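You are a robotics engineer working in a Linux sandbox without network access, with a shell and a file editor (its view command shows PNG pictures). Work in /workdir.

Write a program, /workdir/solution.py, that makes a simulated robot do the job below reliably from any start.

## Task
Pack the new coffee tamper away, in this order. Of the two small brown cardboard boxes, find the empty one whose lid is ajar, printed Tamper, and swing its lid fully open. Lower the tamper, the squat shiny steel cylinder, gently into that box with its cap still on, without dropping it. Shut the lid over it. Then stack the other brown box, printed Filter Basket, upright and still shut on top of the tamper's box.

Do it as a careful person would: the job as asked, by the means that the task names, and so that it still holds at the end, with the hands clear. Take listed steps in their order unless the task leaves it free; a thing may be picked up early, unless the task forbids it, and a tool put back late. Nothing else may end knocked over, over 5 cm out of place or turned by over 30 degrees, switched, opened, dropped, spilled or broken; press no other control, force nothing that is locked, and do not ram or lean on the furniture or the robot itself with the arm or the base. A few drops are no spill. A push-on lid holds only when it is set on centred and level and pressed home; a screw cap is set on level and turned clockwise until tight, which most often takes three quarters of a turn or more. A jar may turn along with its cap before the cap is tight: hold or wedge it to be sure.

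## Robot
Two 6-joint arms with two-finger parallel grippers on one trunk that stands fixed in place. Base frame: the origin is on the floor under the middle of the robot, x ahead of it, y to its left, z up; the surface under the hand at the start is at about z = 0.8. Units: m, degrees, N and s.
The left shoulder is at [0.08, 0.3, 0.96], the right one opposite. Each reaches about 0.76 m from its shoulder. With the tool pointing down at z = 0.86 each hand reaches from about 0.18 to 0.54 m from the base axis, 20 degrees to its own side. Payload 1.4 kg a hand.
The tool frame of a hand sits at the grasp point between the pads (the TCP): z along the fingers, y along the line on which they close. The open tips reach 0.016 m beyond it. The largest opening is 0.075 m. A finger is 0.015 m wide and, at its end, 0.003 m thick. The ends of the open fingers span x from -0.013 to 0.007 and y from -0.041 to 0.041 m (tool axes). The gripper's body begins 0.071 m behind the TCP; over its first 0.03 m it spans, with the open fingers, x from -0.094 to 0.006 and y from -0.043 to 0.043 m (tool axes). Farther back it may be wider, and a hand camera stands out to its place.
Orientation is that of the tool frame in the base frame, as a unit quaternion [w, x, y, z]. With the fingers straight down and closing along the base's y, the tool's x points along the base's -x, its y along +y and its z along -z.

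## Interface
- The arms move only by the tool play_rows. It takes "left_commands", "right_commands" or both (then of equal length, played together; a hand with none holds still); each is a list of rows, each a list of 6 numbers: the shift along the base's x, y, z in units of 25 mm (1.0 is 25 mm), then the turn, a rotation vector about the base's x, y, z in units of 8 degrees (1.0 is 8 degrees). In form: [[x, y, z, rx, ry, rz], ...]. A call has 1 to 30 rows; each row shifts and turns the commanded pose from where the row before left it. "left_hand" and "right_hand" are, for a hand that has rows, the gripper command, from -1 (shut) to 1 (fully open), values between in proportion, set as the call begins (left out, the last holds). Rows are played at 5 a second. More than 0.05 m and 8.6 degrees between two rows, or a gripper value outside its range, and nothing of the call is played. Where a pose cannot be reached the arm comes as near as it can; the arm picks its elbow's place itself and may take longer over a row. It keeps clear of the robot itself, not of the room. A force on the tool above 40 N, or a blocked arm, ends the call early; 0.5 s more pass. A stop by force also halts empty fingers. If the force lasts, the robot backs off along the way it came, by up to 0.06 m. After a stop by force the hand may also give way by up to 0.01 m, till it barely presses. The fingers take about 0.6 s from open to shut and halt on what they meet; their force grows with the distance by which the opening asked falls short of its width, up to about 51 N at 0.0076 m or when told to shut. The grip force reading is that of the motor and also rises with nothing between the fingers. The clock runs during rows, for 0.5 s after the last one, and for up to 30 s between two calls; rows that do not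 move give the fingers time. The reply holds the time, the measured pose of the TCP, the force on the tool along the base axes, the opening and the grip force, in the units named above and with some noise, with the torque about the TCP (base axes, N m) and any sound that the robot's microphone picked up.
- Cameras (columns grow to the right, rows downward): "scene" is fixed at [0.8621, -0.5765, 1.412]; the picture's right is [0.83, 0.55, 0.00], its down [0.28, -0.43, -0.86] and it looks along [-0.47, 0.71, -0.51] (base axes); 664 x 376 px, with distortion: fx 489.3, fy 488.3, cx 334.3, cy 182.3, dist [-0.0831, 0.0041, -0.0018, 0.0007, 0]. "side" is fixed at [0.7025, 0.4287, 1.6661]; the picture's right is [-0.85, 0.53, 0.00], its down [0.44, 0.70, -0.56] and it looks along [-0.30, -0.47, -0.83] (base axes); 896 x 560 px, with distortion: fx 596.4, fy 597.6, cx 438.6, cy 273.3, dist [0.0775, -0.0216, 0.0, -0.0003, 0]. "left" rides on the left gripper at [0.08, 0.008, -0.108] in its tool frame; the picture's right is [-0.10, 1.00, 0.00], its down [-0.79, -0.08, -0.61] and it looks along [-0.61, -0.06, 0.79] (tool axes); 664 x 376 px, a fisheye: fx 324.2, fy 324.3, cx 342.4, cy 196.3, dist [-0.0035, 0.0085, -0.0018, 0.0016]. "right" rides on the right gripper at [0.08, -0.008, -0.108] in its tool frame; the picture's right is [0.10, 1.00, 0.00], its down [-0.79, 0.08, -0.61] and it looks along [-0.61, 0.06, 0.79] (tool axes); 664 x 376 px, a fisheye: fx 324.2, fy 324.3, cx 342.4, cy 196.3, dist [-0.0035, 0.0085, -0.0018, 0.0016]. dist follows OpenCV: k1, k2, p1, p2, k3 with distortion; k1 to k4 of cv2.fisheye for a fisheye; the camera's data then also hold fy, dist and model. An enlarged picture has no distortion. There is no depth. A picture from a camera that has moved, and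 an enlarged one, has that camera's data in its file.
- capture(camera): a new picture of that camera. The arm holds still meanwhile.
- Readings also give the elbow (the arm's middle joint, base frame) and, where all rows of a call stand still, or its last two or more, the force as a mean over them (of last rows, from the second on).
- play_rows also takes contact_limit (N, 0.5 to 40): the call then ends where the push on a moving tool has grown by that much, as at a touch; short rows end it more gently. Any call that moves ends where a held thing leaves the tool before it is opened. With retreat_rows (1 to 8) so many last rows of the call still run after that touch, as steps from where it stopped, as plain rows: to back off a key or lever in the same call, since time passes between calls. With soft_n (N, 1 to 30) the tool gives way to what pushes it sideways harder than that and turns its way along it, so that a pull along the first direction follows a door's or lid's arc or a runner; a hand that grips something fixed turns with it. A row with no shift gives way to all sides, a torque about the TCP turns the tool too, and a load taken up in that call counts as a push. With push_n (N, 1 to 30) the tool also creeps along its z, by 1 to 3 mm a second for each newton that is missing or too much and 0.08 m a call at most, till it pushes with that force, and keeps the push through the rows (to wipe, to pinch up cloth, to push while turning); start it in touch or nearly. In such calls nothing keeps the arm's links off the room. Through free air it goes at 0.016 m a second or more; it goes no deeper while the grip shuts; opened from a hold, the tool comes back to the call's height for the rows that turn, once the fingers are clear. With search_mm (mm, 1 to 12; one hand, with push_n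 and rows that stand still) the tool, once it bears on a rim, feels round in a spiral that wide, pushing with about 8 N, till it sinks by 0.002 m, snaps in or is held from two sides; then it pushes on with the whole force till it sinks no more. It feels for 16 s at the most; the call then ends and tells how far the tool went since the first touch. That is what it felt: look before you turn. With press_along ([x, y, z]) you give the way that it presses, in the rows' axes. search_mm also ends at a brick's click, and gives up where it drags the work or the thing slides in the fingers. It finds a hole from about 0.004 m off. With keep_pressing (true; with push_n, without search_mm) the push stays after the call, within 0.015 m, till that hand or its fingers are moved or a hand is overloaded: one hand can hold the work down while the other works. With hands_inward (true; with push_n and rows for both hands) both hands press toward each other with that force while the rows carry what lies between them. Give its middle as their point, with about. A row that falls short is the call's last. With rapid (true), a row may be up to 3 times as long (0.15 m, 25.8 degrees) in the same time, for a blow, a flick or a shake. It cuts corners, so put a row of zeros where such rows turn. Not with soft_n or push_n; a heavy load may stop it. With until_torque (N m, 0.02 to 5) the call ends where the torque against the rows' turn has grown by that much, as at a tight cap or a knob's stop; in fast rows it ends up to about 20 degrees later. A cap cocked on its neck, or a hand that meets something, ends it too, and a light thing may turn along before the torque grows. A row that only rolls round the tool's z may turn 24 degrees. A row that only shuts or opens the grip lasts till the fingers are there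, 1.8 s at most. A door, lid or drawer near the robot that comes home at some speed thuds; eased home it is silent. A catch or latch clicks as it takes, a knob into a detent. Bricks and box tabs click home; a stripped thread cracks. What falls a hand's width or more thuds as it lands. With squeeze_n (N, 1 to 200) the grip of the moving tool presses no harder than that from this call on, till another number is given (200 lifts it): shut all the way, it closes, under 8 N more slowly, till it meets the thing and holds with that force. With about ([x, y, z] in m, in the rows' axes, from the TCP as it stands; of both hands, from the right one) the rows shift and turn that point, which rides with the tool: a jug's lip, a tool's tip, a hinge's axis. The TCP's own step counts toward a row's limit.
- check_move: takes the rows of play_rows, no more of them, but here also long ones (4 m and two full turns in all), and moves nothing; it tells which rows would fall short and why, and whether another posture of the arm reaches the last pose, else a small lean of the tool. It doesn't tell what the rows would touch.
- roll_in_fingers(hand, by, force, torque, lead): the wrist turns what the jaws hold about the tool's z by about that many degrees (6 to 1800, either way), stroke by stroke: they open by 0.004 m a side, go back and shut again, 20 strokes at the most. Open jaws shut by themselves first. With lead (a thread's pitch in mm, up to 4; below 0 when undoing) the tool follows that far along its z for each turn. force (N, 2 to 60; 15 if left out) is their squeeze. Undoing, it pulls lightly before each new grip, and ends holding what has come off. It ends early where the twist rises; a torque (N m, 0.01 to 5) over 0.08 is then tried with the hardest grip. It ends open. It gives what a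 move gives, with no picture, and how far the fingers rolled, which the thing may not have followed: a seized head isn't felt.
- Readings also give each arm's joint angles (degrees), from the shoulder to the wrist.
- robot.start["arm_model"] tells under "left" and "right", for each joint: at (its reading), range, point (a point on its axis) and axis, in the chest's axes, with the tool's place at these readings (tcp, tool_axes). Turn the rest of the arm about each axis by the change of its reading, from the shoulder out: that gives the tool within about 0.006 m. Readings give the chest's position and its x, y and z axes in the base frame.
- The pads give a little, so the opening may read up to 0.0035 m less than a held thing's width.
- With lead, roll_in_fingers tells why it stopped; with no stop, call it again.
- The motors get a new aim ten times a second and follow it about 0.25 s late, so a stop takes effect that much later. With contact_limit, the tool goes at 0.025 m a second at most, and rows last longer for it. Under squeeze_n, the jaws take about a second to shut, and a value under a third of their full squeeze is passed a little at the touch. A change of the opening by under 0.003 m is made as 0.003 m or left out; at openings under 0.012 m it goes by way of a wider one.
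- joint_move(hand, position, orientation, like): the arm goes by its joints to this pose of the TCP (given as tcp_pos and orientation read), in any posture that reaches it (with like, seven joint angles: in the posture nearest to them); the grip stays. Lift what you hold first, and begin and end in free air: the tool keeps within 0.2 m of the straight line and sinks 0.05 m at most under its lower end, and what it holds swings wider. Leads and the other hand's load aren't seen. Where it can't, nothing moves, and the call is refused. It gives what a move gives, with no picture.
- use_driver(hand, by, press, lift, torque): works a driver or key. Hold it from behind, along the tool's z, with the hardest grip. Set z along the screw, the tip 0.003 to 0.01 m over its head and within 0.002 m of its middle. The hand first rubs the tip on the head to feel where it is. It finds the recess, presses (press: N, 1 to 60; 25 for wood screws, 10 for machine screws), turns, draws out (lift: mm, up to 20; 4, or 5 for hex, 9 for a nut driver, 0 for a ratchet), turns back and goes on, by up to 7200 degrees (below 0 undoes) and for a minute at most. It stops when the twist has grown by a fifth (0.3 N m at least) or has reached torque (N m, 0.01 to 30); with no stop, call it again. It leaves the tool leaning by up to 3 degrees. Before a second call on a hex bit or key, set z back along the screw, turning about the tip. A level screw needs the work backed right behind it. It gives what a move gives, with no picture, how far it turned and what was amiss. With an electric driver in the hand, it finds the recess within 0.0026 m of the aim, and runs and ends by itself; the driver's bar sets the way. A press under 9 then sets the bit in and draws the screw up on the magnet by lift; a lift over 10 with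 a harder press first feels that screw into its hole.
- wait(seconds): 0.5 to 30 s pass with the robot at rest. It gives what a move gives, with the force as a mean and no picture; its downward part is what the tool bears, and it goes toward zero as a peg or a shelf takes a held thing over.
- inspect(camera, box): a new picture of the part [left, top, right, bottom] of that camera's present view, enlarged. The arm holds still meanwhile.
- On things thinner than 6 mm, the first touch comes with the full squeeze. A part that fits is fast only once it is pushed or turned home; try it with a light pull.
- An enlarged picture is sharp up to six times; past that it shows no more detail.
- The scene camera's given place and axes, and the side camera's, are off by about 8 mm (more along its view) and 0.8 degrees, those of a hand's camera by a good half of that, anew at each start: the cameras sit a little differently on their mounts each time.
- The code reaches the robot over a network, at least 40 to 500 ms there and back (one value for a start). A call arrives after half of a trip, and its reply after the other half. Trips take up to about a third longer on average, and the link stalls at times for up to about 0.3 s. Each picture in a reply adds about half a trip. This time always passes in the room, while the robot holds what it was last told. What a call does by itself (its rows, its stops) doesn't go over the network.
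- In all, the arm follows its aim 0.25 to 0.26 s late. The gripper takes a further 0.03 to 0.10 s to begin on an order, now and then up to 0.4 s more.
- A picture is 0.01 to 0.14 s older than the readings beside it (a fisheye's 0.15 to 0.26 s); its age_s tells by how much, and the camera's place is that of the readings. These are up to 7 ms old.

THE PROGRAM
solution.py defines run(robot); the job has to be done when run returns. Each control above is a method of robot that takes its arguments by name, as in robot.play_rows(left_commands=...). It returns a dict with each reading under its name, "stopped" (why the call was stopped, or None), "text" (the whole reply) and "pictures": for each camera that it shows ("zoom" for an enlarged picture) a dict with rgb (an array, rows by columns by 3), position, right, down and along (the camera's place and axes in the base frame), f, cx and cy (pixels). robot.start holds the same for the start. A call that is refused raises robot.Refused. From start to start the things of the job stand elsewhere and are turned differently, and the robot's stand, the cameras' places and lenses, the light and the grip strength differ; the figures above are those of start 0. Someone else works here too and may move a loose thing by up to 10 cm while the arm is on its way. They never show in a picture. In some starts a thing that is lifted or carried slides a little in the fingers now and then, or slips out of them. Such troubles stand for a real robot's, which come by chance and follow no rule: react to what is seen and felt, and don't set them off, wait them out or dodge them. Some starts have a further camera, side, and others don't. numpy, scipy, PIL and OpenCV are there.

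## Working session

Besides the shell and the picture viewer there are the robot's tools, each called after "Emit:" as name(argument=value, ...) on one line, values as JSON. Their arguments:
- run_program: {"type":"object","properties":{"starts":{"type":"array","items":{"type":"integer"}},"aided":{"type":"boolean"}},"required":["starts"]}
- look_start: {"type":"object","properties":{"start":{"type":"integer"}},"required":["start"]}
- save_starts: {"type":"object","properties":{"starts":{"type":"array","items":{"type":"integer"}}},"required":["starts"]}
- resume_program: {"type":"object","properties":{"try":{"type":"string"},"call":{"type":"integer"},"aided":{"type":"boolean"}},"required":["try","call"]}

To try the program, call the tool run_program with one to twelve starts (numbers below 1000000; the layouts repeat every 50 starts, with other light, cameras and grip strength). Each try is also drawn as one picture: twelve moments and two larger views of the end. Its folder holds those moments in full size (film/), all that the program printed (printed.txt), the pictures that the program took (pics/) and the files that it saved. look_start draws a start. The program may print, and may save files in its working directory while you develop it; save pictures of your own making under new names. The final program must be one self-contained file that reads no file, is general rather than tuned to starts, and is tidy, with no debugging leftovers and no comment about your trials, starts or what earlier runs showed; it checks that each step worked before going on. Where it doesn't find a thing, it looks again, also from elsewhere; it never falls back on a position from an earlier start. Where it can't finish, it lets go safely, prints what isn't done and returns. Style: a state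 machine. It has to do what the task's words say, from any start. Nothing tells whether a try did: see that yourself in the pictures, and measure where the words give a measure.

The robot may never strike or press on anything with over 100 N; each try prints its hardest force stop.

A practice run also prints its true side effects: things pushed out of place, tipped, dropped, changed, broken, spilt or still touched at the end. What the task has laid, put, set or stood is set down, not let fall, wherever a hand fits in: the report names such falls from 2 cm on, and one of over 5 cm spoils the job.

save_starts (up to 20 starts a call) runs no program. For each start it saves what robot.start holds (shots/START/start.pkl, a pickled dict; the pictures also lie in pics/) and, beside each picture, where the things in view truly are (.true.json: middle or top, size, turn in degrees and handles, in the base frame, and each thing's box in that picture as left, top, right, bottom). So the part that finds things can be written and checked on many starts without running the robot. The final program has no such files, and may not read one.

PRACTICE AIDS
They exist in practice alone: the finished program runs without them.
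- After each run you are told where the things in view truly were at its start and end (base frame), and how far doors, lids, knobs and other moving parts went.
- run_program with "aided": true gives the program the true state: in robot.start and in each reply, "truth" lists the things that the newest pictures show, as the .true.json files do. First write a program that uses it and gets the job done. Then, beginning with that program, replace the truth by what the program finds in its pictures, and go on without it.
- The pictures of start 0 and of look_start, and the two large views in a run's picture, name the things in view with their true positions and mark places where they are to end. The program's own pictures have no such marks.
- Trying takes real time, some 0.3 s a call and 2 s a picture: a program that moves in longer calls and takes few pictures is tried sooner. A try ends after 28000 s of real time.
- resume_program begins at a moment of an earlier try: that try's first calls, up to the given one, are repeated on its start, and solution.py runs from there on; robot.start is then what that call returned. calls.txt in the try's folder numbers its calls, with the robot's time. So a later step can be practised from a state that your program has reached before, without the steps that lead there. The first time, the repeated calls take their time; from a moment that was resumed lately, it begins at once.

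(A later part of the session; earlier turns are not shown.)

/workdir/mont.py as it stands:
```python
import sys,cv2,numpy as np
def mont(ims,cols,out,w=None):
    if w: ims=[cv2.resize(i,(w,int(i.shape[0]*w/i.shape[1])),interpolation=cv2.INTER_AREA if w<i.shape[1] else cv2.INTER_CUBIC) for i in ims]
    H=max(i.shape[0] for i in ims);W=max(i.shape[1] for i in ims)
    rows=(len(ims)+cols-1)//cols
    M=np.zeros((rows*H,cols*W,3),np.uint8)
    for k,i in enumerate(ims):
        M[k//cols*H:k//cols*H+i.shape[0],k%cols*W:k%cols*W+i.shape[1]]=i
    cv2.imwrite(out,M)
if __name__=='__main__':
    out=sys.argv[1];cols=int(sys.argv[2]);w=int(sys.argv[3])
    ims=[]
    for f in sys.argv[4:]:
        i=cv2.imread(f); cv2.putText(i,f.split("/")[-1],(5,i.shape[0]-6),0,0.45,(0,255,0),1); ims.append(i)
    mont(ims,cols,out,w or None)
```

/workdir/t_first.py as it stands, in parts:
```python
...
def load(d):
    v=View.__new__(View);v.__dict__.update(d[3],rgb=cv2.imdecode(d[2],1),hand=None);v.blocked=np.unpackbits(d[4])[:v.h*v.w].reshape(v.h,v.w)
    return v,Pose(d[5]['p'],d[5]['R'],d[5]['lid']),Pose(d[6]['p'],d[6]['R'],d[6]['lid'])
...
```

```bash
cd /workdir; for d in runs/049_start*; do echo == $d; grep -v "^ \|^==\|^cpu\|^The tamper is" $d/out.txt | cut -c1-100; grep -B2 "overhang" $d/out.txt | cut -c1-150; done; fs=""; for d in runs/049_start{788,759,780,783}; do n=$(grep -B2 "overhang" $d/out.txt | grep -o "^  f[0-9]*" | tr -d ' f'); for k in $n; do cp $d/fit_$(printf %03d $k).jpg v/x_${d##*start}_$k.jpg; fs="$fs v/x_${d##*start}_$k.jpg"; done; done; python3 mont.py v/m.png 6 300 $fs; rm v/x_*.jpg
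```

```text
== runs/049_start759
OPEN_LID: the tamper box isn't where it was last seen
LOWER_IN: the tamper box isn't where it was last seen
  f80 #233 fit basket box [ 562.  -219.4  858. ] yaw -87.0 tilt [-4.3  1.1] lid 0.0 m0.80 s0.80 l0.50 v0.64 ERR [ 11.5  -3.3 -13.1] y1.0 l0.0
  f81 #233 fit tamper box [ 567.2 -215.   787. ] yaw 92.4 tilt [-0.5 -0. ] lid 0.0 m0.78 s0.78 l0.50 v0.72 ERR [ 13.7  -2.  -13. ] y0.4 l0.0
  overhang [-4.6 -4.5  0. ] | B[553, -213, 834]/0 L-0.0 [546, -215, 903]/3
--
  f82 #245 fit basket box [ 563.6 -201.5  866.3] yaw -96.4 tilt [ 6.  -2.4] lid 0.0 m0.73 s0.73 l0.50 v0.49 ERR [17.   6.  -5.1] y-8.4 l0.0
  f83 #245 fit tamper box [ 565.2 -206.2  797. ] yaw 87.3 tilt [ 5.1 -0. ] lid 0.0 m0.74 s0.74 l0.50 v0.49 ERR [17.5  6.8 -3.2] y-4.7 l0.0
  overhang [-7.8  4.8 -0. ] | B[553, -213, 834]/0 L-0.0 [553, -210, 903]/3
--
  f84 #258 fit basket box [ 574.6 -211.1  865.2] yaw -95.8 tilt [5.7 0.7] lid 0.0 m0.78 s0.78 l0.50 v0.49 ERR [16.6  3.6 -6.1] y-7.8 l0.0
  f85 #258 fit tamper box [ 568.  -208.2  795. ] yaw 92.0 tilt [0.2 0.6] lid 0.0 m0.78 s0.78 l0.50 v0.54 ERR [14.2  5.4 -5. ] y0.0 l0.0
  overhang [ 6.4 -3.6  0. ] | B[554, -213, 834]/0 L0.0 [564, -214, 903]/3
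== runs/049_start767
OPEN_LID: the tamper box isn't where it was last seen
  f66 #194 fit basket box [ 374.6 -208.8  869.1] yaw -35.0 tilt [-0.8  0.6] lid 0.0 m0.85 s0.85 l0.50 v0.33 ERR [-6.2 -9.2 -0.9] y-0.0 l0.0
  f67 #194 fit tamper box [ 379.6 -214.   797.7] yaw 55.4 tilt [0.3 0. ] lid 0.0 m0.85 s0.85 l0.50 v0.53 ERR [ -7.1 -12.   -2.3] y-0.6 l0.0
  overhang [-5.3  5.2  0. ] | B[387, -202, 834]/0 L-0.0 [380, -199, 902]/2
--
  f70 #209 fit basket box [ 371.4 -223.   854.4] yaw -35.4 tilt [2.  1.7] lid 0.0 m0.80 s0.80 l0.50 v0.36 ERR [-11.5 -16.2 -14.7] y-0.4 l0.0
  f71 #209 fit tamper box [ 371.8 -224.   783. ] yaw 55.2 tilt [0.5 0.2] lid 0.0 m0.86 s0.86 l0.50 v0.55 ERR [-14.7 -21.8 -17. ] y-0.8 l0.0
  overhang [-1.   0.8  0. ] | B[387, -202, 834]/0 L-0.0 [385, -205, 901]/0
== runs/049_start770
  f60 #168 fit basket box [ 378.6 -103.9  865.9] yaw -7.6 tilt [-4.8  0.6] lid 0.0 m0.73 s0.73 l0.50 v0.48 ERR [-10.4 -17.2  -6.4] y0.4 l0.0
  f61 #168 fit tamper box [ 379.8 -104.5  795.9] yaw 85.2 tilt [-0.1 -0.1] lid 0.0 m0.85 s0.85 l0.50 v0.59 ERR [ -8.3 -16.6  -4.1] y1.2 l0.0
  overhang [-1.1  0.8 -0. ] | B[388, -88, 834]/0 L-0.0 [384, -86, 904]/4
== runs/049_start780
PICK: something is in the way of the left hand
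SET_ASIDE: the left arm stopped in row 5 (left hand): the arm was blocked; the commanded pose is now
RECOVER: the left arm stopped in row 17 (left hand): the arm was blocked; the commanded pose is now 
SET_ASIDE: the left arm stopped in row 6 (left hand): the arm was blocked; the commanded pose is now
  f77 #232 fit basket box [439.4  15.3 868.8] yaw 59.2 tilt [-3.3 -0.1] lid 0.0 m0.81 s0.81 l0.50 v0.72 ERR [-9.   9.2 -3.3] y0.2 l-0.1
  f78 #232 fit tamper box [436.   12.  798.9] yaw -28.3 tilt [ 0.8 -0.2] lid 0.0 m0.87 s0.87 l0.50 v0.42 ERR [-5.1  9.7 -1.1] y-0.3 l0.0
  overhang [ 2.3  3.6 -0. ] | B[442, 2, 834]/0 L-0.0 [445, 6, 904]/4
== runs/049_start783
  f59 #165 fit basket box [489.5 -51.8 864.4] yaw -10.9 tilt [-3.8  1.3] lid 0.0 m0.74 s0.74 l0.50 v0.60 ERR [-7.5 -7.4 -7.7] y1.1 l0.0
  f60 #165 fit tamper box [477.2 -48.  794.2] yaw -9.8 tilt [0.4 0.1] lid 0.0 m0.84 s0.84 l0.50 v0.49 ERR [-5.4 -4.9 -5.8] y1.2 l0.0
  overhang [11.8 -3.8  0. ] | B[483, -43, 834]/0 L-0.0 [493, -43, 904]/4
--
  f61 #175 fit basket box [481.3 -42.9 868.1] yaw -11.3 tilt [-4.2 -0.7] lid 0.0 m0.78 s0.78 l0.50 v0.61 ERR [-6.1 -4.5 -4.1] y0.7 l0.0
  f62 #175 fit tamper box [478.8 -45.  797.9] yaw -10.3 tilt [ 1.  -0.4] lid 0.0 m0.83 s0.83 l0.50 v0.53 ERR [-3.2 -2.4 -2.2] y-0.3 l0.0
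  overhang [1.3 2.7 0. ] | B[483, -43, 834]/0 L-0.0 [483, -39, 904]/4
== runs/049_start788
  f65 #179 fit basket box [ 382.2 -186.5  883.1] yaw 26.4 tilt [-1.5  4.7] lid 0.0 m0.93 s0.93 l0.50 v0.39 ERR [ 2.6 12.3 10.9] y0.4 l0.0
  f66 #179 fit tamper box [ 385.4 -188.4  812.3] yaw -61.1 tilt [2.1 0.5] lid 0.0 m0.80 s0.80 l0.50 v0.61 ERR [ 2.5 10.1 12.2] y-0.1 l0.0
  overhang [-5.7  1.3  0. ] | B[385, -198, 834]/0 L-0.0 [378, -194, 904]/5
== runs/049_start796
  f73 #210 fit basket box [ 454.7 -201.2  876.5] yaw 51.9 tilt [-0.6  0.9] lid 0.0 m0.78 s0.78 l0.50 v0.56 ERR [-2.9 -7.2  6.5] y-0.1 l-0.3
  f74 #210 fit tamper box [ 443.  -199.4  804.1] yaw 142.4 tilt [-0.3 -0.3] lid 0.0 m0.73 s0.73 l0.50 v0.67 ERR [ -4.4 -13.7   4.1] y-0.6 l0.0
  overhang [12.2 -1.4  0. ] | B[447, -186, 834]/0 L-0.0 [457, -193, 902]/0
--
  f75 #220 fit basket box [ 446.5 -188.6  883.2] yaw 51.9 tilt [ 0.4 -0.1] lid 0.0 m0.81 s0.81 l0.50 v0.57 ERR [ 1.9  2.4 13.2] y-0.1 l-0.3
  f76 #220 fit tamper box [ 447.3 -189.4  811.5] yaw 143.4 tilt [-1. -0.] lid 0.0 m0.75 s0.75 l0.50 v0.54 ERR [-0.8 -3.4 11.5] y1.4 l0.0
  overhang [0.4 0.9 0. ] | B[447, -186, 834]/0 L-0.0 [445, -191, 902]/0
== runs/049_start798
  f58 #169 fit basket box [456.4 -94.1 869.1] yaw -43.5 tilt [-0.8  1.6] lid 0.0 m0.86 s0.86 l0.50 v0.50 ERR [ 4.5  0.5 -2.9] y-3.5 l0.0
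  f59 #169 fit tamper box [458.2 -97.5 797.6] yaw 52.9 tilt [-0.6  0.3] lid 0.0 m0.87 s0.87 l0.50 v0.42 ERR [ 4.5 -2.2 -2.5] y-0.1 l0.0
  overhang [-1.1  3.   0. ] | B[453, -95, 834]/0 L-0.0 [451, -93, 904]/5
```

View /workdir/v/m.png

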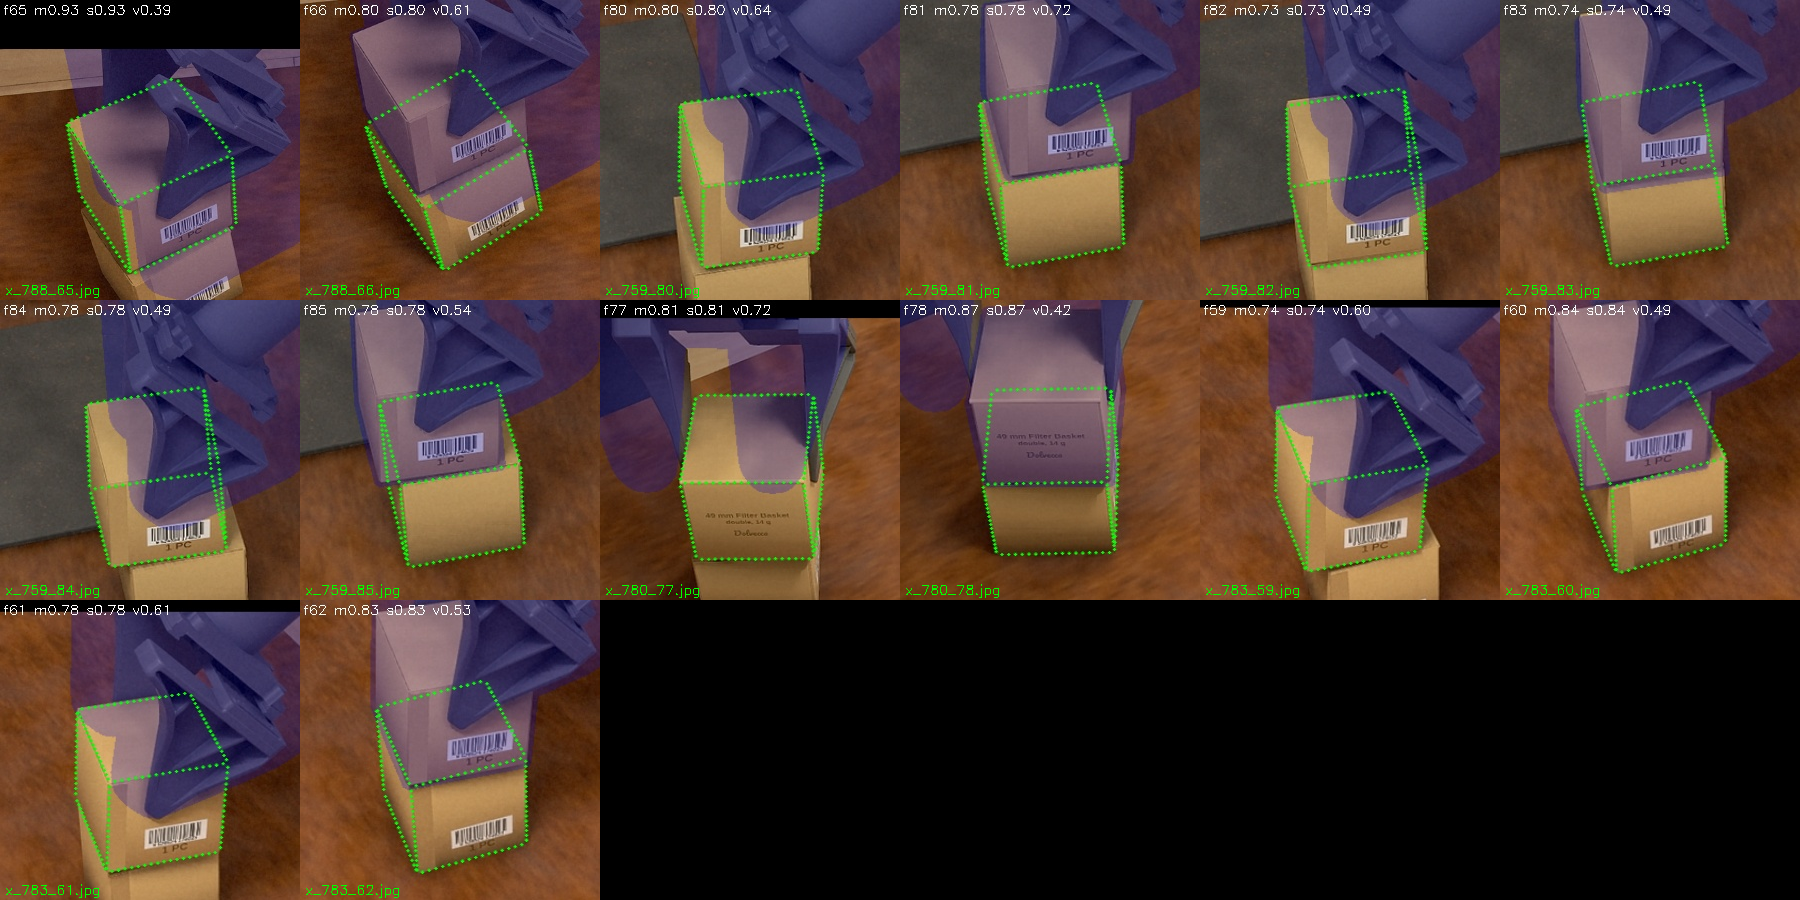

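```bash
cd /workdir; sed -n '/== PICK/,/== LOWER_IN/p' runs/049_start780/out.txt | grep -v spots | cut -c1-230 | head -130
```

```text
== PICK #35
  plan ('left', 61, (0.054, -0.003, 0.3), -33, 'cost 2.7', [0.51, 0.16, 0.8], 'turn', 16)
    #36 t73 r n22 [0.2335, -0.4186, 0.9924] lag [-0.1 -0.1 -2.4] F [1.1, -0.5, 1.5] op 0.0751 0.0 | B[439, 4, 834]/0 L150.0 [701, 58, 845]/180
    #37 t79 l n24 [0.6284, 0.1031, 0.9198] lag [-0.2 -0.2 -0.5] F [-4.1, 1.8, 0.8] op 0.0751 0.0 | B[439, 4, 834]/0 L150.0 [701, 58, 845]/180
  f16 #38 fit tamper [707.4  46.2 836.5] yaw -0.1 tilt [-3.5 -0.2] lid 0.0 m0.59 s0.59 l0.50 v1.00 ERR [  1.2 -12.   27. ] y-0.0 l0.0
    #39 t84 l n14 [0.6949, 0.0526, 0.916] lag [-0.7 -1.4  0.7] F [-7.1, 3.1, -0.4] op 0.0751 0.0 | B[439, 4, 834]/0 L150.0 [701, 58, 845]/180
    #40 t85 l n3 [0.6951, 0.0498, 0.9162] lag [-0.8  1.6 -0.1] F [1.7, -0.3, 1.4] op 0.0751 0.2 | B[439, 4, 834]/0 L150.0 [701, 58, 845]/180
  f17 #41 fit tamper [707.8  46.5 831.5] yaw -0.1 tilt [-4.2  0.1] lid 0.0 m0.78 s0.78 l0.50 v0.81 ERR [  0.5 -11.3  25.7] y-0.0 l0.0
    #42 t88 l n6 [0.692, 0.0522, 0.8936] lag [ 1.4 -0.3  3.8] F [1.9, -0.2, 1.4] op 0.0751 0.0 | B[439, 4, 834]/0 L150.0 [701, 58, 845]/180
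    #43 t89 l n3 [0.6917, 0.0521, 0.895] lag [ 1.3 -0.3  1.8] F [6.4, -2.1, -2.3] op 0.0751 0.1 | B[439, 4, 834]/0 L150.0 [701, 58, 845]/180
    #44 t90 l n3 [0.6931, 0.0516, 0.8978] lag [-0.1  0.  -0.9] F [8.0, -3.6, -1.9] op 0.0751 0.0 | B[439, 4, 834]/0 L150.0 [701, 58, 845]/180
  f18 #45 fit tamper [703.6  48.1 833.8] yaw -0.1 tilt [-4.7 -0.5] lid 0.0 m0.74 s0.74 l0.50 v1.00 ERR [ -2.6 -10.5  28.2] y-0.0 l0.0
    #46 t92 l n3 [0.693, 0.0514, 0.8991] lag [0.2 0.1 0.2] F [9.5, -2.3, -2.9] op 0.0751 0.0 | B[439, 4, 834]/0 L150.0 [701, 58, 845]/180
    #47 t94 l n3 [0.6929, 0.0516, 0.8989] lag [ 0.  -0.3  0.2] F [1.1, -1.1, -1.4] op 0.0751 0.1 | B[439, 4, 834]/0 L150.0 [701, 58, 845]/180
    #48 t95 l n3 [0.693, 0.0516, 0.899] lag [-0.2 -0.2 -0.1] F [0.7, -0.8, -1.2] op 0.0751 0.1 | B[439, 4, 834]/0 L150.0 [701, 58, 845]/180
    #49 t97 l n7 [0.6971, 0.0496, 0.9029] lag [-4.1  2.  -3.9] F [-6.5, 1.9, 1.0] op 0.0751 0.0 | B[439, 4, 834]/0 L150.0 [701, 58, 845]/180
PICK: something is in the way of the left hand
== RECOVER #49
    #50 t100 l n7 [0.7013, 0.0479, 0.9074] lag [-4.2  1.7 -4.5] F [-7.8, 2.6, -0.4] op 0.0751 0.1 | B[439, 4, 834]/0 L150.0 [701, 58, 845]/180
    #51 t101 l n4 [0.7013, 0.0478, 0.9074] lag [-4.2  1.8 -4.5] F [-7.6, 3.4, 0.1] op 0.0751 0.0 | B[439, 4, 834]/0 L150.0 [701, 58, 845]/180
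    #52 t104 l n9 [0.6629, 0.0721, 0.9366] lag [-0.6 -0.4  1. ] F [6.3, -2.5, -0.9] op 0.0751 0.0 | B[439, 4, 834]/0 L150.0 [701, 58, 845]/180
    #53 t110 l n25 [0.2328, 0.4183, 0.9924] lag [ 0.6  0.2 -2.4] F [2.8, 0.4, 2.6] op 0.0751 0.1 | B[439, 4, 834]/0 L150.0 [701, 58, 845]/180
== SURVEY #53
  f19 #55 rec tamper box [4.362e+02 2.000e-01 7.953e+02] yaw -29.5 tilt [0.2 0.4] lid 150.2 m0.74 s0.77 l0.68 v1.00 ERR [-2.6 -3.4 -4.7] y-0.5 l0.2
  f20 #56 rec tamper [700.3  56.  793.7] yaw -0.1 tilt [ 0.4 -0.3] lid 0.0 m0.82 s0.82 l0.50 v1.00 ERR [ -0.2  -2.2 -11.3] y-0.0 l0.0
  f21 #57 rec basket box [663.6 338.5 793.9] yaw 62.9 tilt [0.5 0.3] lid 0.0 m0.85 s0.89 l0.50 v1.00 ERR [-1.9 -7.2 -6.1] y-0.1 l0.0
== PICK #58
  plan ('left', 61, (0.054, -0.003, 0.3), -21, 'cost 3.0', [0.35, -0.12, 0.8], 'turn', -35)
    #59 t119 l n24 [0.6193, 0.0873, 0.9157] lag [ 0.6 -0.7  3.6] F [-3.4, 1.8, 0.6] op 0.0751 0.1 | B[439, 4, 834]/0 L150.0 [701, 58, 845]/180
  f22 #60 fit tamper [703.6  46.7 839. ] yaw -0.2 tilt [-5.  -0.3] lid 0.0 m0.64 s0.64 l0.50 v1.00 ERR [ -4.4 -11.8  27.2] y-0.0 l0.0
    #61 t123 l n13 [0.6885, 0.0486, 0.9199] lag [-0.8  1.  -3. ] F [-6.4, 3.5, -0.2] op 0.0751 0.1 | B[439, 4, 834]/0 L150.0 [701, 58, 845]/180
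  f23 #62 fit tamper [705.8  46.  833.1] yaw -0.3 tilt [-5.7  1.2] lid 0.0 m0.76 s0.76 l0.50 v0.81 ERR [ -4.  -10.2  26.8] y-0.0 l0.0
    #63 t125 l n3 [0.686, 0.0515, 0.9101] lag [ 2.1 -0.2  6.3] F [5.5, -1.8, -1.4] op 0.0751 0.0 | B[439, 4, 834]/0 L150.0 [701, 58, 845]/180
    #64 t126 l n3 [0.689, 0.05, 0.9203] lag [-1.6  0.9 -4.8] F [6.4, -2.2, -0.2] op 0.0751 0.1 | B[439, 4, 834]/0 L150.0 [701, 58, 845]/180
    #65 t128 l n3 [0.6881, 0.0523, 0.9161] lag [-0.2 -1.2  1. ] F [7.2, -4.4, -0.1] op 0.0751 0.0 | B[439, 4, 834]/0 L150.0 [701, 58, 845]/180
  f24 #66 fit tamper [706.2  50.6 834.9] yaw -0.3 tilt [-4.6  0.4] lid -0.0 m0.74 s0.74 l0.50 v0.84 ERR [-1.4 -6.9 28.7] y-0.0 l-0.0
    #67 t130 l n3 [0.6919, 0.0525, 0.9255] lag [-1.3  2.1 -7.2] F [-6.8, 1.7, 1.1] op 0.0751 0.0 | B[439, 4, 834]/0 L150.0 [701, 58, 845]/180
    #68 t131 l n3 [0.692, 0.056, 0.9183] lag [-1.1 -1.9  1.1] F [-0.5, -1.2, 1.4] op 0.0751 0.1 | B[439, 4, 834]/0 L150.0 [701, 58, 845]/180
    #69 t132 l n3 [0.6897, 0.0558, 0.9136] lag [ 1.8 -1.1  4.7] F [-4.4, 2.3, 0.2] op 0.0751 0.0 | B[439, 4, 834]/0 L150.0 [701, 58, 845]/180
    #70 t134 l n3 [0.6911, 0.0554, 0.9176] lag [-0.7 -0.6 -0. ] F [7.2, -3.0, -0.6] op 0.0751 0.1 | B[439, 4, 834]/0 L150.0 [701, 58, 845]/180
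  f25 #71 fit tamper [706.9  50.1 834.8] yaw -0.3 tilt [-5.6  1.1] lid 0.0 m0.77 s0.77 l0.50 v0.84 ERR [-2.3 -6.3 28.6] y-0.0 l0.0
    #72 t136 l n6 [0.6891, 0.0534, 0.9013] lag [ 0.7  1.8 -1.1] F [-0.4, 0.2, 1.5] op 0.0751 0.1 | B[439, 4, 834]/0 L150.0 [701, 58, 845]/180
    #73 t138 l n3 [0.6896, 0.0546, 0.9003] lag [0.  0.2 1. ] F [-3.7, 1.5, 2.1] op 0.0751 0.0 | B[439, 4, 834]/0 L150.0 [701, 58, 845]/180
  f26 #74 fit tamper [702.4  48.8 832.6] yaw -0.3 tilt [-4.3  0.4] lid 0.0 m0.74 s0.74 l0.50 v1.00 ERR [-3.8 -8.7 26.8] y-0.0 l0.0
    #75 t140 l n2 [0.6879, 0.0532, 0.8969] lag [ 0.4 -0.5  1.5] F [-6.5, 3.2, 1.1] op 0.0751 0.0 | B[439, 4, 834]/0 L150.0 [701, 58, 845]/180
  f27 #76 fit tamper [702.4  47.4 832.5] yaw -0.3 tilt [-4.1  0.3] lid -0.0 m0.74 s0.74 l0.50 v1.00 ERR [ -3.2 -10.3  26.6] y-0.0 l-0.0
    #77 t142 l n7 [0.6884, 0.0522, 0.8982] lag [-0.1  0.5  0.2] F [-2.5, 2.1, 1.1] op 0.0481 58.2 | B[439, 4, 834]/0 L150.0 [701, 58, 845]/179
  f28 #78 fit tamper [702.3  47.3 832.7] yaw -0.4 tilt [-4.2  1.8] lid 0.0 m0.77 s0.77 l0.50 v0.86 ERR [-3.6 -8.7 26.7] y-0.0 l0.0
== SET_ASIDE #78
    #79 t150 l n30 [0.3464, -0.1146, 0.9368] lag [ -2.2   2.1 -40.3] F [-0.9, 2.2, -4.0] op 0.0481 57.6 | B[439, 4, 834]/0 L150.0 [361, -102, 881]/176
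    #80 t152 l n5 [0.3428, -0.1111, 0.8963] lag [ 1.4 -1.4  0.2] F [-0.9, 1.2, -0.8] op 0.0481 57.8 | B[439, 4, 834]/0 L150.0 [358, -98, 842]/176 !! ['stopped in row 5 (left hand): the arm was blocked; the commanded pose is now th
SET_ASIDE: the left arm stopped in row 5 (left hand): the arm was blocked; the commanded pose is now the measured one
== RECOVER #80
    #81 t157 l n17 [0.3388, -0.1029, 0.9652] lag [ 4.  -8.2 21.3] F [0.5, -0.8, -2.3] op 0.0481 58.1 | B[439, 4, 834]/0 L150.0 [350, -88, 911]/172 !! ['stopped in row 17 (left hand): the arm was blocked; the commanded pose is now 
RECOVER: the left arm stopped in row 17 (left hand): the arm was blocked; the commanded pose is now the measured one
== RECOVER #81
    #82 t160 l n10 [0.3519, -0.1183, 1.0119] lag [-13.1  15.4 -24.9] F [-0.3, 0.9, -9.7] op 0.0481 58.0 | B[439, 4, 834]/0 L150.0 [365, -108, 954]/178
    #83 t166 l n30 [0.5376, 0.3821, 1.0158] lag [-12.4  36.6  -3.9] F [5.0, 0.6, -4.0] op 0.0481 57.8 | B[439, 4, 834]/0 L150.0 [549, 378, 962]/179
    #84 t168 l n5 [0.5263, 0.4198, 1.0159] lag [-1.1 -1.1 -4. ] F [3.7, 1.3, -5.8] op 0.0481 58.2 | B[439, 4, 834]/0 L150.0 [538, 415, 962]/179
  f29 #85 fit tamper [538.5 423.8 949.8] yaw 35.1 tilt [-3.7 -1.3] lid 0.0 m0.73 s0.73 l0.50 v0.87 ERR [-3.8  7.3 27.1] y0.0 l0.0
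== SURVEY #85
  f30 #87 rec tamper box [435.8  -1.1 797.5] yaw -29.7 tilt [0.  0.3] lid 151.0 m0.75 s0.78 l0.70 v1.00 ERR [-3.1 -4.8 -2.5] y-0.7 l1.0
  f31 #88 rec basket box [664.1 339.3 793.3] yaw 62.9 tilt [0.4 0.3] lid 0.0 m0.83 s0.90 l0.50 v1.00 ERR [-1.5 -6.5 -6.7] y-0.1 l0.0
  plan ('left', 61, (0.054, -0.003, 0.3), -21, 'cost 2.5', [0.35, -0.12, 0.8], 'turn', -35)
== SET_ASIDE #89
    #90 t178 l n30 [0.3861, -0.085, 0.9561] lag [-41.2 -28.5 -59.3] F [0.0, 0.2, -2.9] op 0.0481 57.0 | B[438, 4, 834]/0 L150.0 [398, -73, 901]/175
    #91 t181 l n6 [0.3427, -0.1169, 0.8963] lag [2.2 3.4 0.5] F [-1.3, 0.6, -0.2] op 0.0481 58.3 | B[438, 4, 834]/0 L150.0 [357, -103, 843]/175 !! ['stopped in row 6 (left hand): the arm was blocked; the commanded pose is now the 
SET_ASIDE: the left arm stopped in row 6 (left hand): the arm was blocked; the commanded pose is now the measured one
== RECOVER #91
    #92 t185 l n17 [0.3464, -0.1193, 0.9891] lag [-3.7  2.4 -2.2] F [0.9, 0.5, -8.3] op 0.0481 57.5 | B[438, 4, 834]/0 L150.0 [359, -106, 932]/176
    #93 t192 l n30 [0.5382, 0.3822, 0.993] lag [-13.   36.5  -3.9] F [6.9, 0.8, -4.2] op 0.0481 58.3 | B[438, 4, 834]/0 L150.0 [547, 378, 940]/176
    #94 t194 l n5 [0.5263, 0.421, 0.9935] lag [-1.1 -2.3 -4.4] F [5.2, 0.7, -4.6] op 0.0481 57.8 | B[438, 4, 834]/0 L150.0 [535, 415, 940]/176
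  f32 #95 fit tamper [535.3 424.  927. ] yaw 35.5 tilt [-1.3 -0.4] lid 0.0 m0.78 s0.78 l0.50 v0.87 ERR [-1.2  8.6 26.8] y0.0 l0.0
== SURVEY #95
  f33 #97 rec tamper box [435.2  -1.  797. ] yaw -29.2 tilt [0.  0.4] lid 151.1 m0.75 s0.78 l0.72 v1.00 ERR [-2.7 -4.7 -3. ] y-1.2 l1.1
  f34 #98 rec basket box [664.  339.2 793.4] yaw 62.9 tilt [0.4 0.3] lid 0.0 m0.85 s0.90 l0.50 v1.00 ERR [-1.5 -6.6 -6.6] y-0.1 l0.0
  plan ('left', 61, (0.054, -0.003, 0.3), -21, 'cost 2.4', [0.35, -0.12, 0.8], 'turn', -23)
== SET_ASIDE #99
    #100 t204 l n30 [0.3833, -0.0855, 0.9525] lag [-39.5 -29.5 -55.8] F [-0.2, 1.2, -2.9] op 0.0481 57.8 | B[438, 4, 834]/0 L150.0 [397, -72, 898]/175
    #101 t206 l n6 [0.3414, -0.1194, 0.8974] lag [ 2.4  4.4 -0.7] F [0.3, -0.5, -1.9] op 0.0481 57.2 | B[438, 4, 834]/0 L150.0 [357, -103, 843]/175
  f35 #102 fit tamper [ 347.7 -125.2  830.5] yaw -22.6 tilt [1.  0.7] lid 0.0 m0.68 s0.68 l0.50 v0.88 ERR [ -8.1 -21.4  27.5] y-0.0 l0.0
    #103 t208 l n6 [0.346, -0.1207, 0.896] lag [ -3.5   5.7 -11.1] F [-0.3, -0.1, -0.6] op 0.0481 58.2 | B[438, 4, 834]/0 L150.0 [362, -107, 841]/178
    #104 t210 l n7 [0.3467, -0.1213, 0.8956] lag [ -4.2   6.3 -13.2] F [-1.1, 0.6, 0.8] op 0.0481 57.6 | B[438, 4, 834]/0 L150.0 [363, -108, 841]/178
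    #105 t212 l n7 [0.3455, -0.1208, 0.8951] lag [ 1.2 -0.5  0.5] F [-0.8, 2.0, -1.0] op 0.0481 58.2 | B[438, 4, 834]/0 L150.0 [362, -106, 842]/176
    #106 t214 l n4 [0.3463, -0.1201, 0.8953] lag [ 0.4 -1.2  0.3] F [-1.0, 0.6, -0.8] op 0.0751 0.1 | B[438, 4, 834]/0 L150.0 [361, -106, 840]/180
    #107 t217 l n10 [0.2905, -0.0672, 0.9441] lag [ 0.1 -2.   6.5] F [1.8, -2.4, -0.5] op 0.0751 0.0 | B[438, 4, 834]/0 L150.0 [361, -106, 840]/180
  f36 #108 fit tamper [ 353.7 -135.6  834.4] yaw -22.6 tilt [-2.4  3.8] lid 0.0 m0.65 s0.65 l0.50 v1.00 ERR [-12.1 -22.1  27.6] y-0.0 l0.0
== PICK #108
  plan ('right', 18, (0.054, -0.003, 0.3), 53, 'cost 0.8', None, 'turn', -8)
    #109 t224 l n24 [0.2339, 0.4199, 0.9919] lag [-0.5 -1.4 -1.9] F [1.8, -1.1, -0.7] op 0.0751 0.1 | B[438, 4, 834]/0 L150.0 [361, -106, 840]/180
    #110 t229 r n18 [0.3228, -0.1448, 0.9684] lag [-2.5 -0.4  0.2] F [-2.6, -1.8, -0.5] op 0.0751 0.0 | B[438, 4, 834]/0 L150.0 [361, -106, 840]/180
  f37 #111 fit tamper [371.  -93.2 811.3] yaw -22.8 tilt [-2.9 -1.6] lid 0.0 m0.68 s0.68 l0.50 v1.00 ERR [2.  8.3 7.7] y-0.0 l0.0
  plan ('right', 18, (0.054, -0.003, 0.3), 56, 'cost 0.5', None, 'turn', -11)
    #112 t232 r n6 [0.3346, -0.1167, 0.9669] lag [0.7 0.5 1.7] F [-3.1, -2.2, -1.6] op 0.0751 0.2 | B[438, 4, 834]/0 L150.0 [361, -106, 840]/180
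  f38 #113 fit tamper [369.8 -90.1 809.1] yaw -22.8 tilt [-4.  -2.8] lid 0.0 m0.65 s0.65 l0.50 v1.00 ERR [-2.3  8.   5.9] y-0.0 l0.0
    #114 t236 r n13 [0.3544, -0.1019, 0.8973] lag [-0.8  0.5 -2.5] F [0.5, -0.1, 1.8] op 0.0751 0.1 | B[438, 4, 834]/0 L150.0 [361, -106, 840]/180
    #115 t238 r n3 [0.3532, -0.1026, 0.8949] lag [0.5 1.1 0.4] F [-1.1, -1.1, 1.8] op 0.0751 0.1 | B[438, 4, 834]/0 L150.0 [361, -106, 840]/180
  f39 #116 fit tamper [364.8 -91.5 808.1] yaw -22.8 tilt [-2.8 -1.9] lid -0.0 m0.71 s0.71 l0.50 v1.00 ERR [-0.5 11.6  7.3] y-0.0 l-0.0
    #117 t240 r n3 [0.3561, -0.0982, 0.8969] lag [-0.7  0.4 -0.6] F [-4.5, -3.3, -1.0] op 0.0751 0.0 | B[438, 4, 834]/0 L150.0 [361, -106, 840]/180
  f40 #118 fit tamper [364.4 -90.4 807.5] yaw -22.8 tilt [-2.7 -2. ] lid 0.0 m0.69 s0.69 l0.50 v1.00 ERR [-0.8 12.4  7. ] y-0.0 l0.0
    #119 t242 r n3 [0.3551, -0.0967, 0.8962] lag [ 0.1 -0.5 -0.1] F [-2.4, -2.8, 0.0] op 0.0751 0.2 | B[438, 4, 834]/0 L150.0 [361, -106, 840]/180
  f41 #120 fit tamper [364.4 -90.6 807.4] yaw -22.8 tilt [-2.7 -1.9] lid 0.0 m0.71 s0.71 l0.50 v1.00 ERR [-0.8 12.4  6.9] y-0.0 l0.0
    #121 t245 r n6 [0.3553, -0.0953, 0.8776] lag [-0.2 -1.7  0.3] F [0.8, 0.7, 1.4] op 0.0751 0.1 | B[438, 4, 834]/0 L150.0 [361, -106, 840]/180
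  f42 #122 fit tamper [363.6 -91.2 807.2] yaw -22.8 tilt [-3.1 -2. ] lid 0.0 m0.71 s0.71 l0.50 v1.00 ERR [-1.2 12.3  6.7] y-0.0 l0.0
    #123 t248 r n7 [0.3553, -0.0956, 0.8773] lag [-0.2 -1.4  0.6] F [0.7, -0.9, 1.7] op 0.0484 58.1 | B[438, 4, 834]/0 L150.0 [361, -105, 840]/180
  f43 #124 fit tamper [363.2 -90.7 807.1] yaw -22.8 tilt [-2.8 -1.7] lid -0.0 m0.70 s0.70 l0.50 v0.83 ERR [-1.2 12.1  6.7] y-0.0 l-0.0
== LOWER_IN #124
== PICK #209
  plan ('left', 52, (0.034, 0.002, 0.0), 270, 'cost 0.4', None, 'turn', -270)
    #210 t414 r n21 [0.2336, -0.4186, 0.9932] lag [-0.2 -0.1 -3.2] F [1.9, -0.2, 2.1] op 0.0751 0.1 | B[442, 2, 834]/0 L-0.0 [666, 346, 832]/0
    #211 t419 l n19 [0.598, 0.3712, 0.9082] lag [1.  1.7 4.2] F [-5.4, -2.1, -0.3] op 0.0751 0.0 | B[442, 2, 834]/0 L-0.0 [666, 346, 832]/0
  f69 #212 fit basket box [675.7 351.7 824.1] yaw 62.4 tilt [-6.8 -2.1] lid 0.0 m0.89 s0.89 l0.50 v0.93 ERR [-0.8  2.5 16.2] y-0.6 l0.0
    #213 t423 l n12 [0.6612, 0.351, 0.9] lag [ 0.4 -0.6  1.5] F [-4.0, 0.9, -0.1] op 0.0751 0.1 | B[442, 2, 834]/0 L-0.0 [666, 346, 832]/0
  f70 #214 fit basket box [674.6 350.8 821.3] yaw 62.4 tilt [-6.6 -2.1] lid -0.0 m0.82 s0.82 l0.50 v0.79 ERR [-0.5  1.8 20.3] y-0.6 l-0.0
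    #215 t424 l n2 [0.6619, 0.3494, 0.9068] lag [-0.   0.4 -1.2] F [-2.9, -0.6, -2.5] op 0.0751 0.0 | B[442, 2, 834]/0 L-0.0 [666, 346, 832]/0
  f71 #216 fit basket box [675.4 351.2 822.6] yaw 62.6 tilt [-6.7 -2.1] lid 0.0 m0.86 s0.86 l0.50 v0.80 ERR [-0.5  2.  21.6] y-0.4 l0.0
    #217 t427 l n8 [0.6625, 0.349, 0.8704] lag [-0.6  0.9 -0.6] F [2.8, 0.0, 1.5] op 0.0751 0.0 | B[442, 2, 834]/0 L-0.0 [666, 346, 832]/0
  f72 #218 fit basket box [671.6 350.  820.8] yaw 62.2 tilt [-7.4 -1.6] lid 0.0 m0.93 s0.93 l0.50 v0.76 ERR [-0.9  2.6 20.1] y-0.8 l0.0
    #219 t431 l n7 [0.6636, 0.3493, 0.8704] lag [-1.7  0.6 -0.6] F [0.2, 0.1, 1.6] op 0.067 14.8 | B[442, 2, 834]/0 L-0.0 [667, 346, 832]/0
  f73 #220 fit basket box [672.2 350.5 820.5] yaw 62.9 tilt [-6.5 -2.2] lid 0.0 m0.89 s0.89 l0.50 v0.77 ERR [-0.5  2.5 19.8] y-0.1 l0.0
== STACK #220
    #221 t438 l n30 [0.4772, 0.1143, 0.9591] lag [ 1.2 -0.4 -0.1] F [4.2, -1.1, 0.5] op 0.067 14.6 | B[442, 2, 834]/0 L-0.0 [480, 123, 919]/6
    #222 t439 l n2 [0.4772, 0.1143, 0.9591] lag [ 1.2 -0.4 -0.1] F [3.1, -0.4, -0.9] op 0.067 14.7 | B[442, 2, 834]/0 L-0.0 [480, 123, 919]/6
  f74 #223 fit basket box [479.8 114.2 908.3] yaw 59.9 tilt [ 0.8 -1.1] lid 0.0 m0.82 s0.82 l0.50 v0.77 ERR [ 0.5 -9.8 21.4] y-0.1 l-0.1
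  f75 #223 fit tamper box [452.7 -11.6 822.4] yaw -29.7 tilt [-6.6  2.1] lid -0.3 m0.79 s0.79 l0.77 v0.88 ERR [-5.  -8.5 21.6] y-1.7 l-0.3
    #224 t444 l n14 [0.4342, -0.0047, 0.9642] lag [-0.5 -0.7  0.1] F [-2.2, 2.7, 0.6] op 0.067 14.7 | B[442, 2, 834]/0 L-0.0 [445, 9, 921]/2
  f76 #225 fit basket box [442.7  -7.2 913.4] yaw 61.4 tilt [-5.4  1.4] lid 0.0 m0.81 s0.81 l0.50 v0.77 ERR [ -7.1 -14.   23.8] y1.4 l-0.1
    #226 t446 l n4 [0.4341, -0.0063, 0.9552] lag [-0.8  1.1 -0.2] F [0.5, 0.1, 1.7] op 0.067 14.7 | B[442, 2, 834]/0 L-0.0 [446, 6, 911]/3
    #227 t447 l n3 [0.4336, -0.0052, 0.9521] lag [-0.3  0.  -2.1] F [0.1, -0.5, 1.3] op 0.067 15.0 | B[442, 2, 834]/0 L-0.0 [444, 6, 909]/3
    #228 t449 l n7 [0.4334, -0.005, 0.948] lag [-0.1 -0.2 -0.5] F [-0.4, -0.4, 1.5] op 0.067 14.8 | B[442, 2, 834]/0 L-0.0 [444, 7, 905]/3
```

```bash
cd /workdir; sed -n '78,84p' runs/049_start780/calls.txt | cut -c1-200; python3 - <<'E'
import pickle,numpy as np
log,st=pickle.load(open('runs/049_start780/log.pkl','rb'))
for n in (78,79,80,81,82,91,92,101):
    name,k,s,p=log[n-1]
    print(n,name,s['left_joint angles'],s['left_elbow'],s['left_ft_torque'],s.get('stopped'))
    if n in(80,81): print(s['text'][:600]); print(np.round(k['left_commands'],2)[-6:])
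print(st['arm_model']['left']['range'], st['chest position'])
E
cp solution.py v/dev_tmp.py; cat > solution.py <<'E'
def run(robot):
    for c in ("scene", "side", "left"):
        try:
            robot.capture(camera=c)
        except Exception as e:
            print(e)
E
```

```text
78 142.8 s capture
79 150.0 s play_rows
80 152.2 s play_rows
81 156.9 s play_rows
82 159.7 s play_rows
83 166.5 s play_rows
84 168.3 s play_rows
78 capture [21.9, 54.5, 0.0, 66.4, -6.0, 91.3, -0.6] [0.2777, 0.212, 1.113] [0.07, 0.08, -0.05] None
79 play_rows [55.9, 16.1, 0.0, 117.7, -16.2, 91.4, -0.7] [0.112, 0.2231, 1.214] [-0.08, -0.04, 0.06] None
80 play_rows [56.0, 20.4, 0.0, 121.1, -22.1, 91.3, -0.4] [0.123, 0.207, 1.2069] [-0.01, 0.01, 0.02] stopped in row 5 (left hand): the arm was blocked; the commanded pose is now the measured one
t: 152.2
left_tcp_pos: [0.3428, -0.1111, 0.8963]
left_orientation: [0.45, 0.402, 0.764, -0.226]
left_ft_force: [-0.9, 1.2, -0.8]
left_ft_torque: [-0.01, 0.01, 0.02]
left_opening: 0.0481
left_finger_force: 57.8
left_joint angles: [56.0, 20.4, 0.0, 121.1, -22.1, 91.3, -0.4]
left_elbow: [0.123, 0.207, 1.2069]
right_tcp_pos: [0.2323, -0.4179, 0.991]
right_orientation: [0.209, 0.288, 0.933, -0.064]
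right_ft_force: [-0.1, -0.5, -0.4]
right_ft_torque: [0.02, 0.0, -0.01]
right_opening: 0.0751
right_finger_force: 0.0
right_joint angles: [-34.4, -28.0, 0.0, 124.0, 58.8, 89.9, -0.1]
right_elbow: [-0.0261
[[ 0.01 -0.01 -0.34  0.    0.    0.  ]
 [ 0.01 -0.01 -0.48  0.    0.    0.  ]
 [ 0.01 -0.01 -0.34  0.    0.    0.  ]
 [ 0.   -0.   -0.14  0.    0.    0.  ]
 [ 0.    0.    0.    0.    0.    0.  ]]
81 play_rows [55.9, 12.3, 0.0, 110.6, 0.8, 91.5, -0.5] [0.1028, 0.237, 1.218] [-0.2, -0.05, 0.02] stopped in row 17 (left hand): the arm was blocked; the commanded pose is now the measured one
t: 156.9
left_tcp_pos: [0.3388, -0.1029, 0.9652]
left_orientation: [0.422, 0.412, 0.78, -0.209]
left_ft_force: [0.5, -0.8, -2.3]
left_ft_torque: [-0.2, -0.05, 0.02]
left_opening: 0.0481
left_finger_force: 58.1
left_joint angles: [55.9, 12.3, 0.0, 110.6, 0.8, 91.5, -0.5]
left_elbow: [0.1028, 0.237, 1.218]
right_tcp_pos: [0.2324, -0.4178, 0.991]
right_orientation: [0.209, 0.287, 0.933, -0.064]
right_ft_force: [0.1, 0.2, -0.3]
right_ft_torque: [0.02, -0.01, 0.0]
right_opening: 0.0751
right_finger_force: 0.1
right_joint angles: [-34.4, -28.0, 0.0, 124.0, 58.8, 89.9, -0.1]
right_elbow: [-0.0261, -0
[[-0.01  0.02  0.37 -0.   -0.   -0.  ]
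 [-0.01  0.02  0.37 -0.   -0.    0.  ]
 [-0.01  0.02  0.37 -0.   -0.   -0.  ]
 [-0.01  0.02  0.26 -0.   -0.   -0.  ]
 [-0.    0.01  0.11 -0.   -0.   -0.  ]
 [ 0.    0.    0.    0.    0.    0.  ]]
82 play_rows [55.7, 11.1, 0.0, 106.2, -0.3, 91.7, -1.0] [0.1002, 0.2409, 1.2189] [-0.11, -0.13, 0.01] None
91 play_rows [56.3, 21.4, 0.0, 117.9, -18.0, 91.3, 0.1] [0.1252, 0.2028, 1.2059] [0.05, 0.01, 0.01] stopped in row 6 (left hand): the arm was blocked; the commanded pose is now the measured one
92 play_rows [56.2, 13.0, 0.0, 106.9, 0.1, 91.5, -0.3] [0.1041, 0.2342, 1.2171] [-0.1, -0.08, -0.05] None
101 play_rows [60.2, 22.2, 0.0, 116.2, -16.1, 104.7, 8.6] [0.1199, 0.196, 1.2039] [0.08, 0.05, -0.07] None
[[-148.0, 173.0], [-88.0, 118.0], [0.0, 0.0], [2.0, 175.0], [-88.0, 88.0], [2.0, 178.0], [-118.0, 118.0]] [0.0001, -0.0001, 0.9599]
```

Emit:
resume_program(try="049_start780", call=81)

```text
start 780: the program ran to its end; ended at 158 s after 3 calls; force stops 0; side effects: tamper is still touched; picture: runs/050_start780/film.png
truly, at the start (base frame, m): tamper box lid middle [0.435, 0.006, 0.894], turned to 44.3 degrees (shut 0.0, open 150.0); coffee tamper middle [0.701, 0.058, 0.845], turned -70.0 degrees; tamper box middle [0.44, 0.003, 0.834], turned -120.0 degrees; basket box middle [0.666, 0.346, 0.832], turned 63.0 degrees; tamping mat middle [0.61, -0.33, 0.803], turned -86.0 degrees; basket box lid middle [0.662, 0.348, 0.864], turned to -0.0 degrees (shut 0.0, open 150.0); espresso cup middle [0.575, 0.51, 0.828], turned 180.0 degrees; kitchen scale tare button middle [0.544, -0.615, 0.819], slid to -0.0 (shut 0.0, open 0.002); espresso cup middle [0.59, 0.6, 0.828], turned 110.0 degrees; kitchen scale middle [0.63, -0.56, 0.809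], turned -90.0 degrees; milk pitcher middle [0.701, 0.485, 0.847], turned 60.0 degrees; bubble wrap middle [0.694, 0.081, 0.803], its own corners [[0.645, 0.178, 0.809], [0.647, -0.017, 0.809], [0.753, -0.02, 0.803], [0.745, 0.179, 0.803]], 100% lying open; tamper cap middle [0.701, 0.058, 0.818], turned -70.0 degrees; teaspoon middle [0.765, -0.36, 0.807], turned -10.0 degrees; sugar bowl middle [0.79, -0.445, 0.82], turned -90.0 degrees
truly, at the end (base frame, m): tamper box lid middle [0.383, 0.035, 0.888], turned to 150.0 degrees (shut 0.0, open 150.0); coffee tamper middle [0.35, -0.088, 0.911], turned -104.0 degrees; tamper box middle [0.439, 0.004, 0.834], turned -119.0 degrees; basket box middle [0.666, 0.346, 0.832], turned 63.0 degrees; tamper cap middle [0.347, -0.085, 0.883], turned -104.0 degrees; tamping mat middle [0.61, -0.33, 0.803], turned -86.0 degrees; bubble wrap middle [0.694, 0.081, 0.803], its own corners [[0.645, 0.178, 0.809], [0.647, -0.017, 0.809], [0.753, -0.02, 0.803], [0.745, 0.179, 0.803]], 100% lying open
truly, parts that move: tamper box lid turns from 0 (shut) to 150 (open) degrees: 44.3 at the start, 44.3 to 150 on the way, 150 at the end; basket box lid turns from 0 (shut) to 150 (open) degrees: -0 at the start, -0 to -0 on the way, -0 at the end; kitchen scale tare button slides from 0 (shut) to 2 (open) mm: -0 at the start, -0 to -0 on the way, -0 at the end
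```

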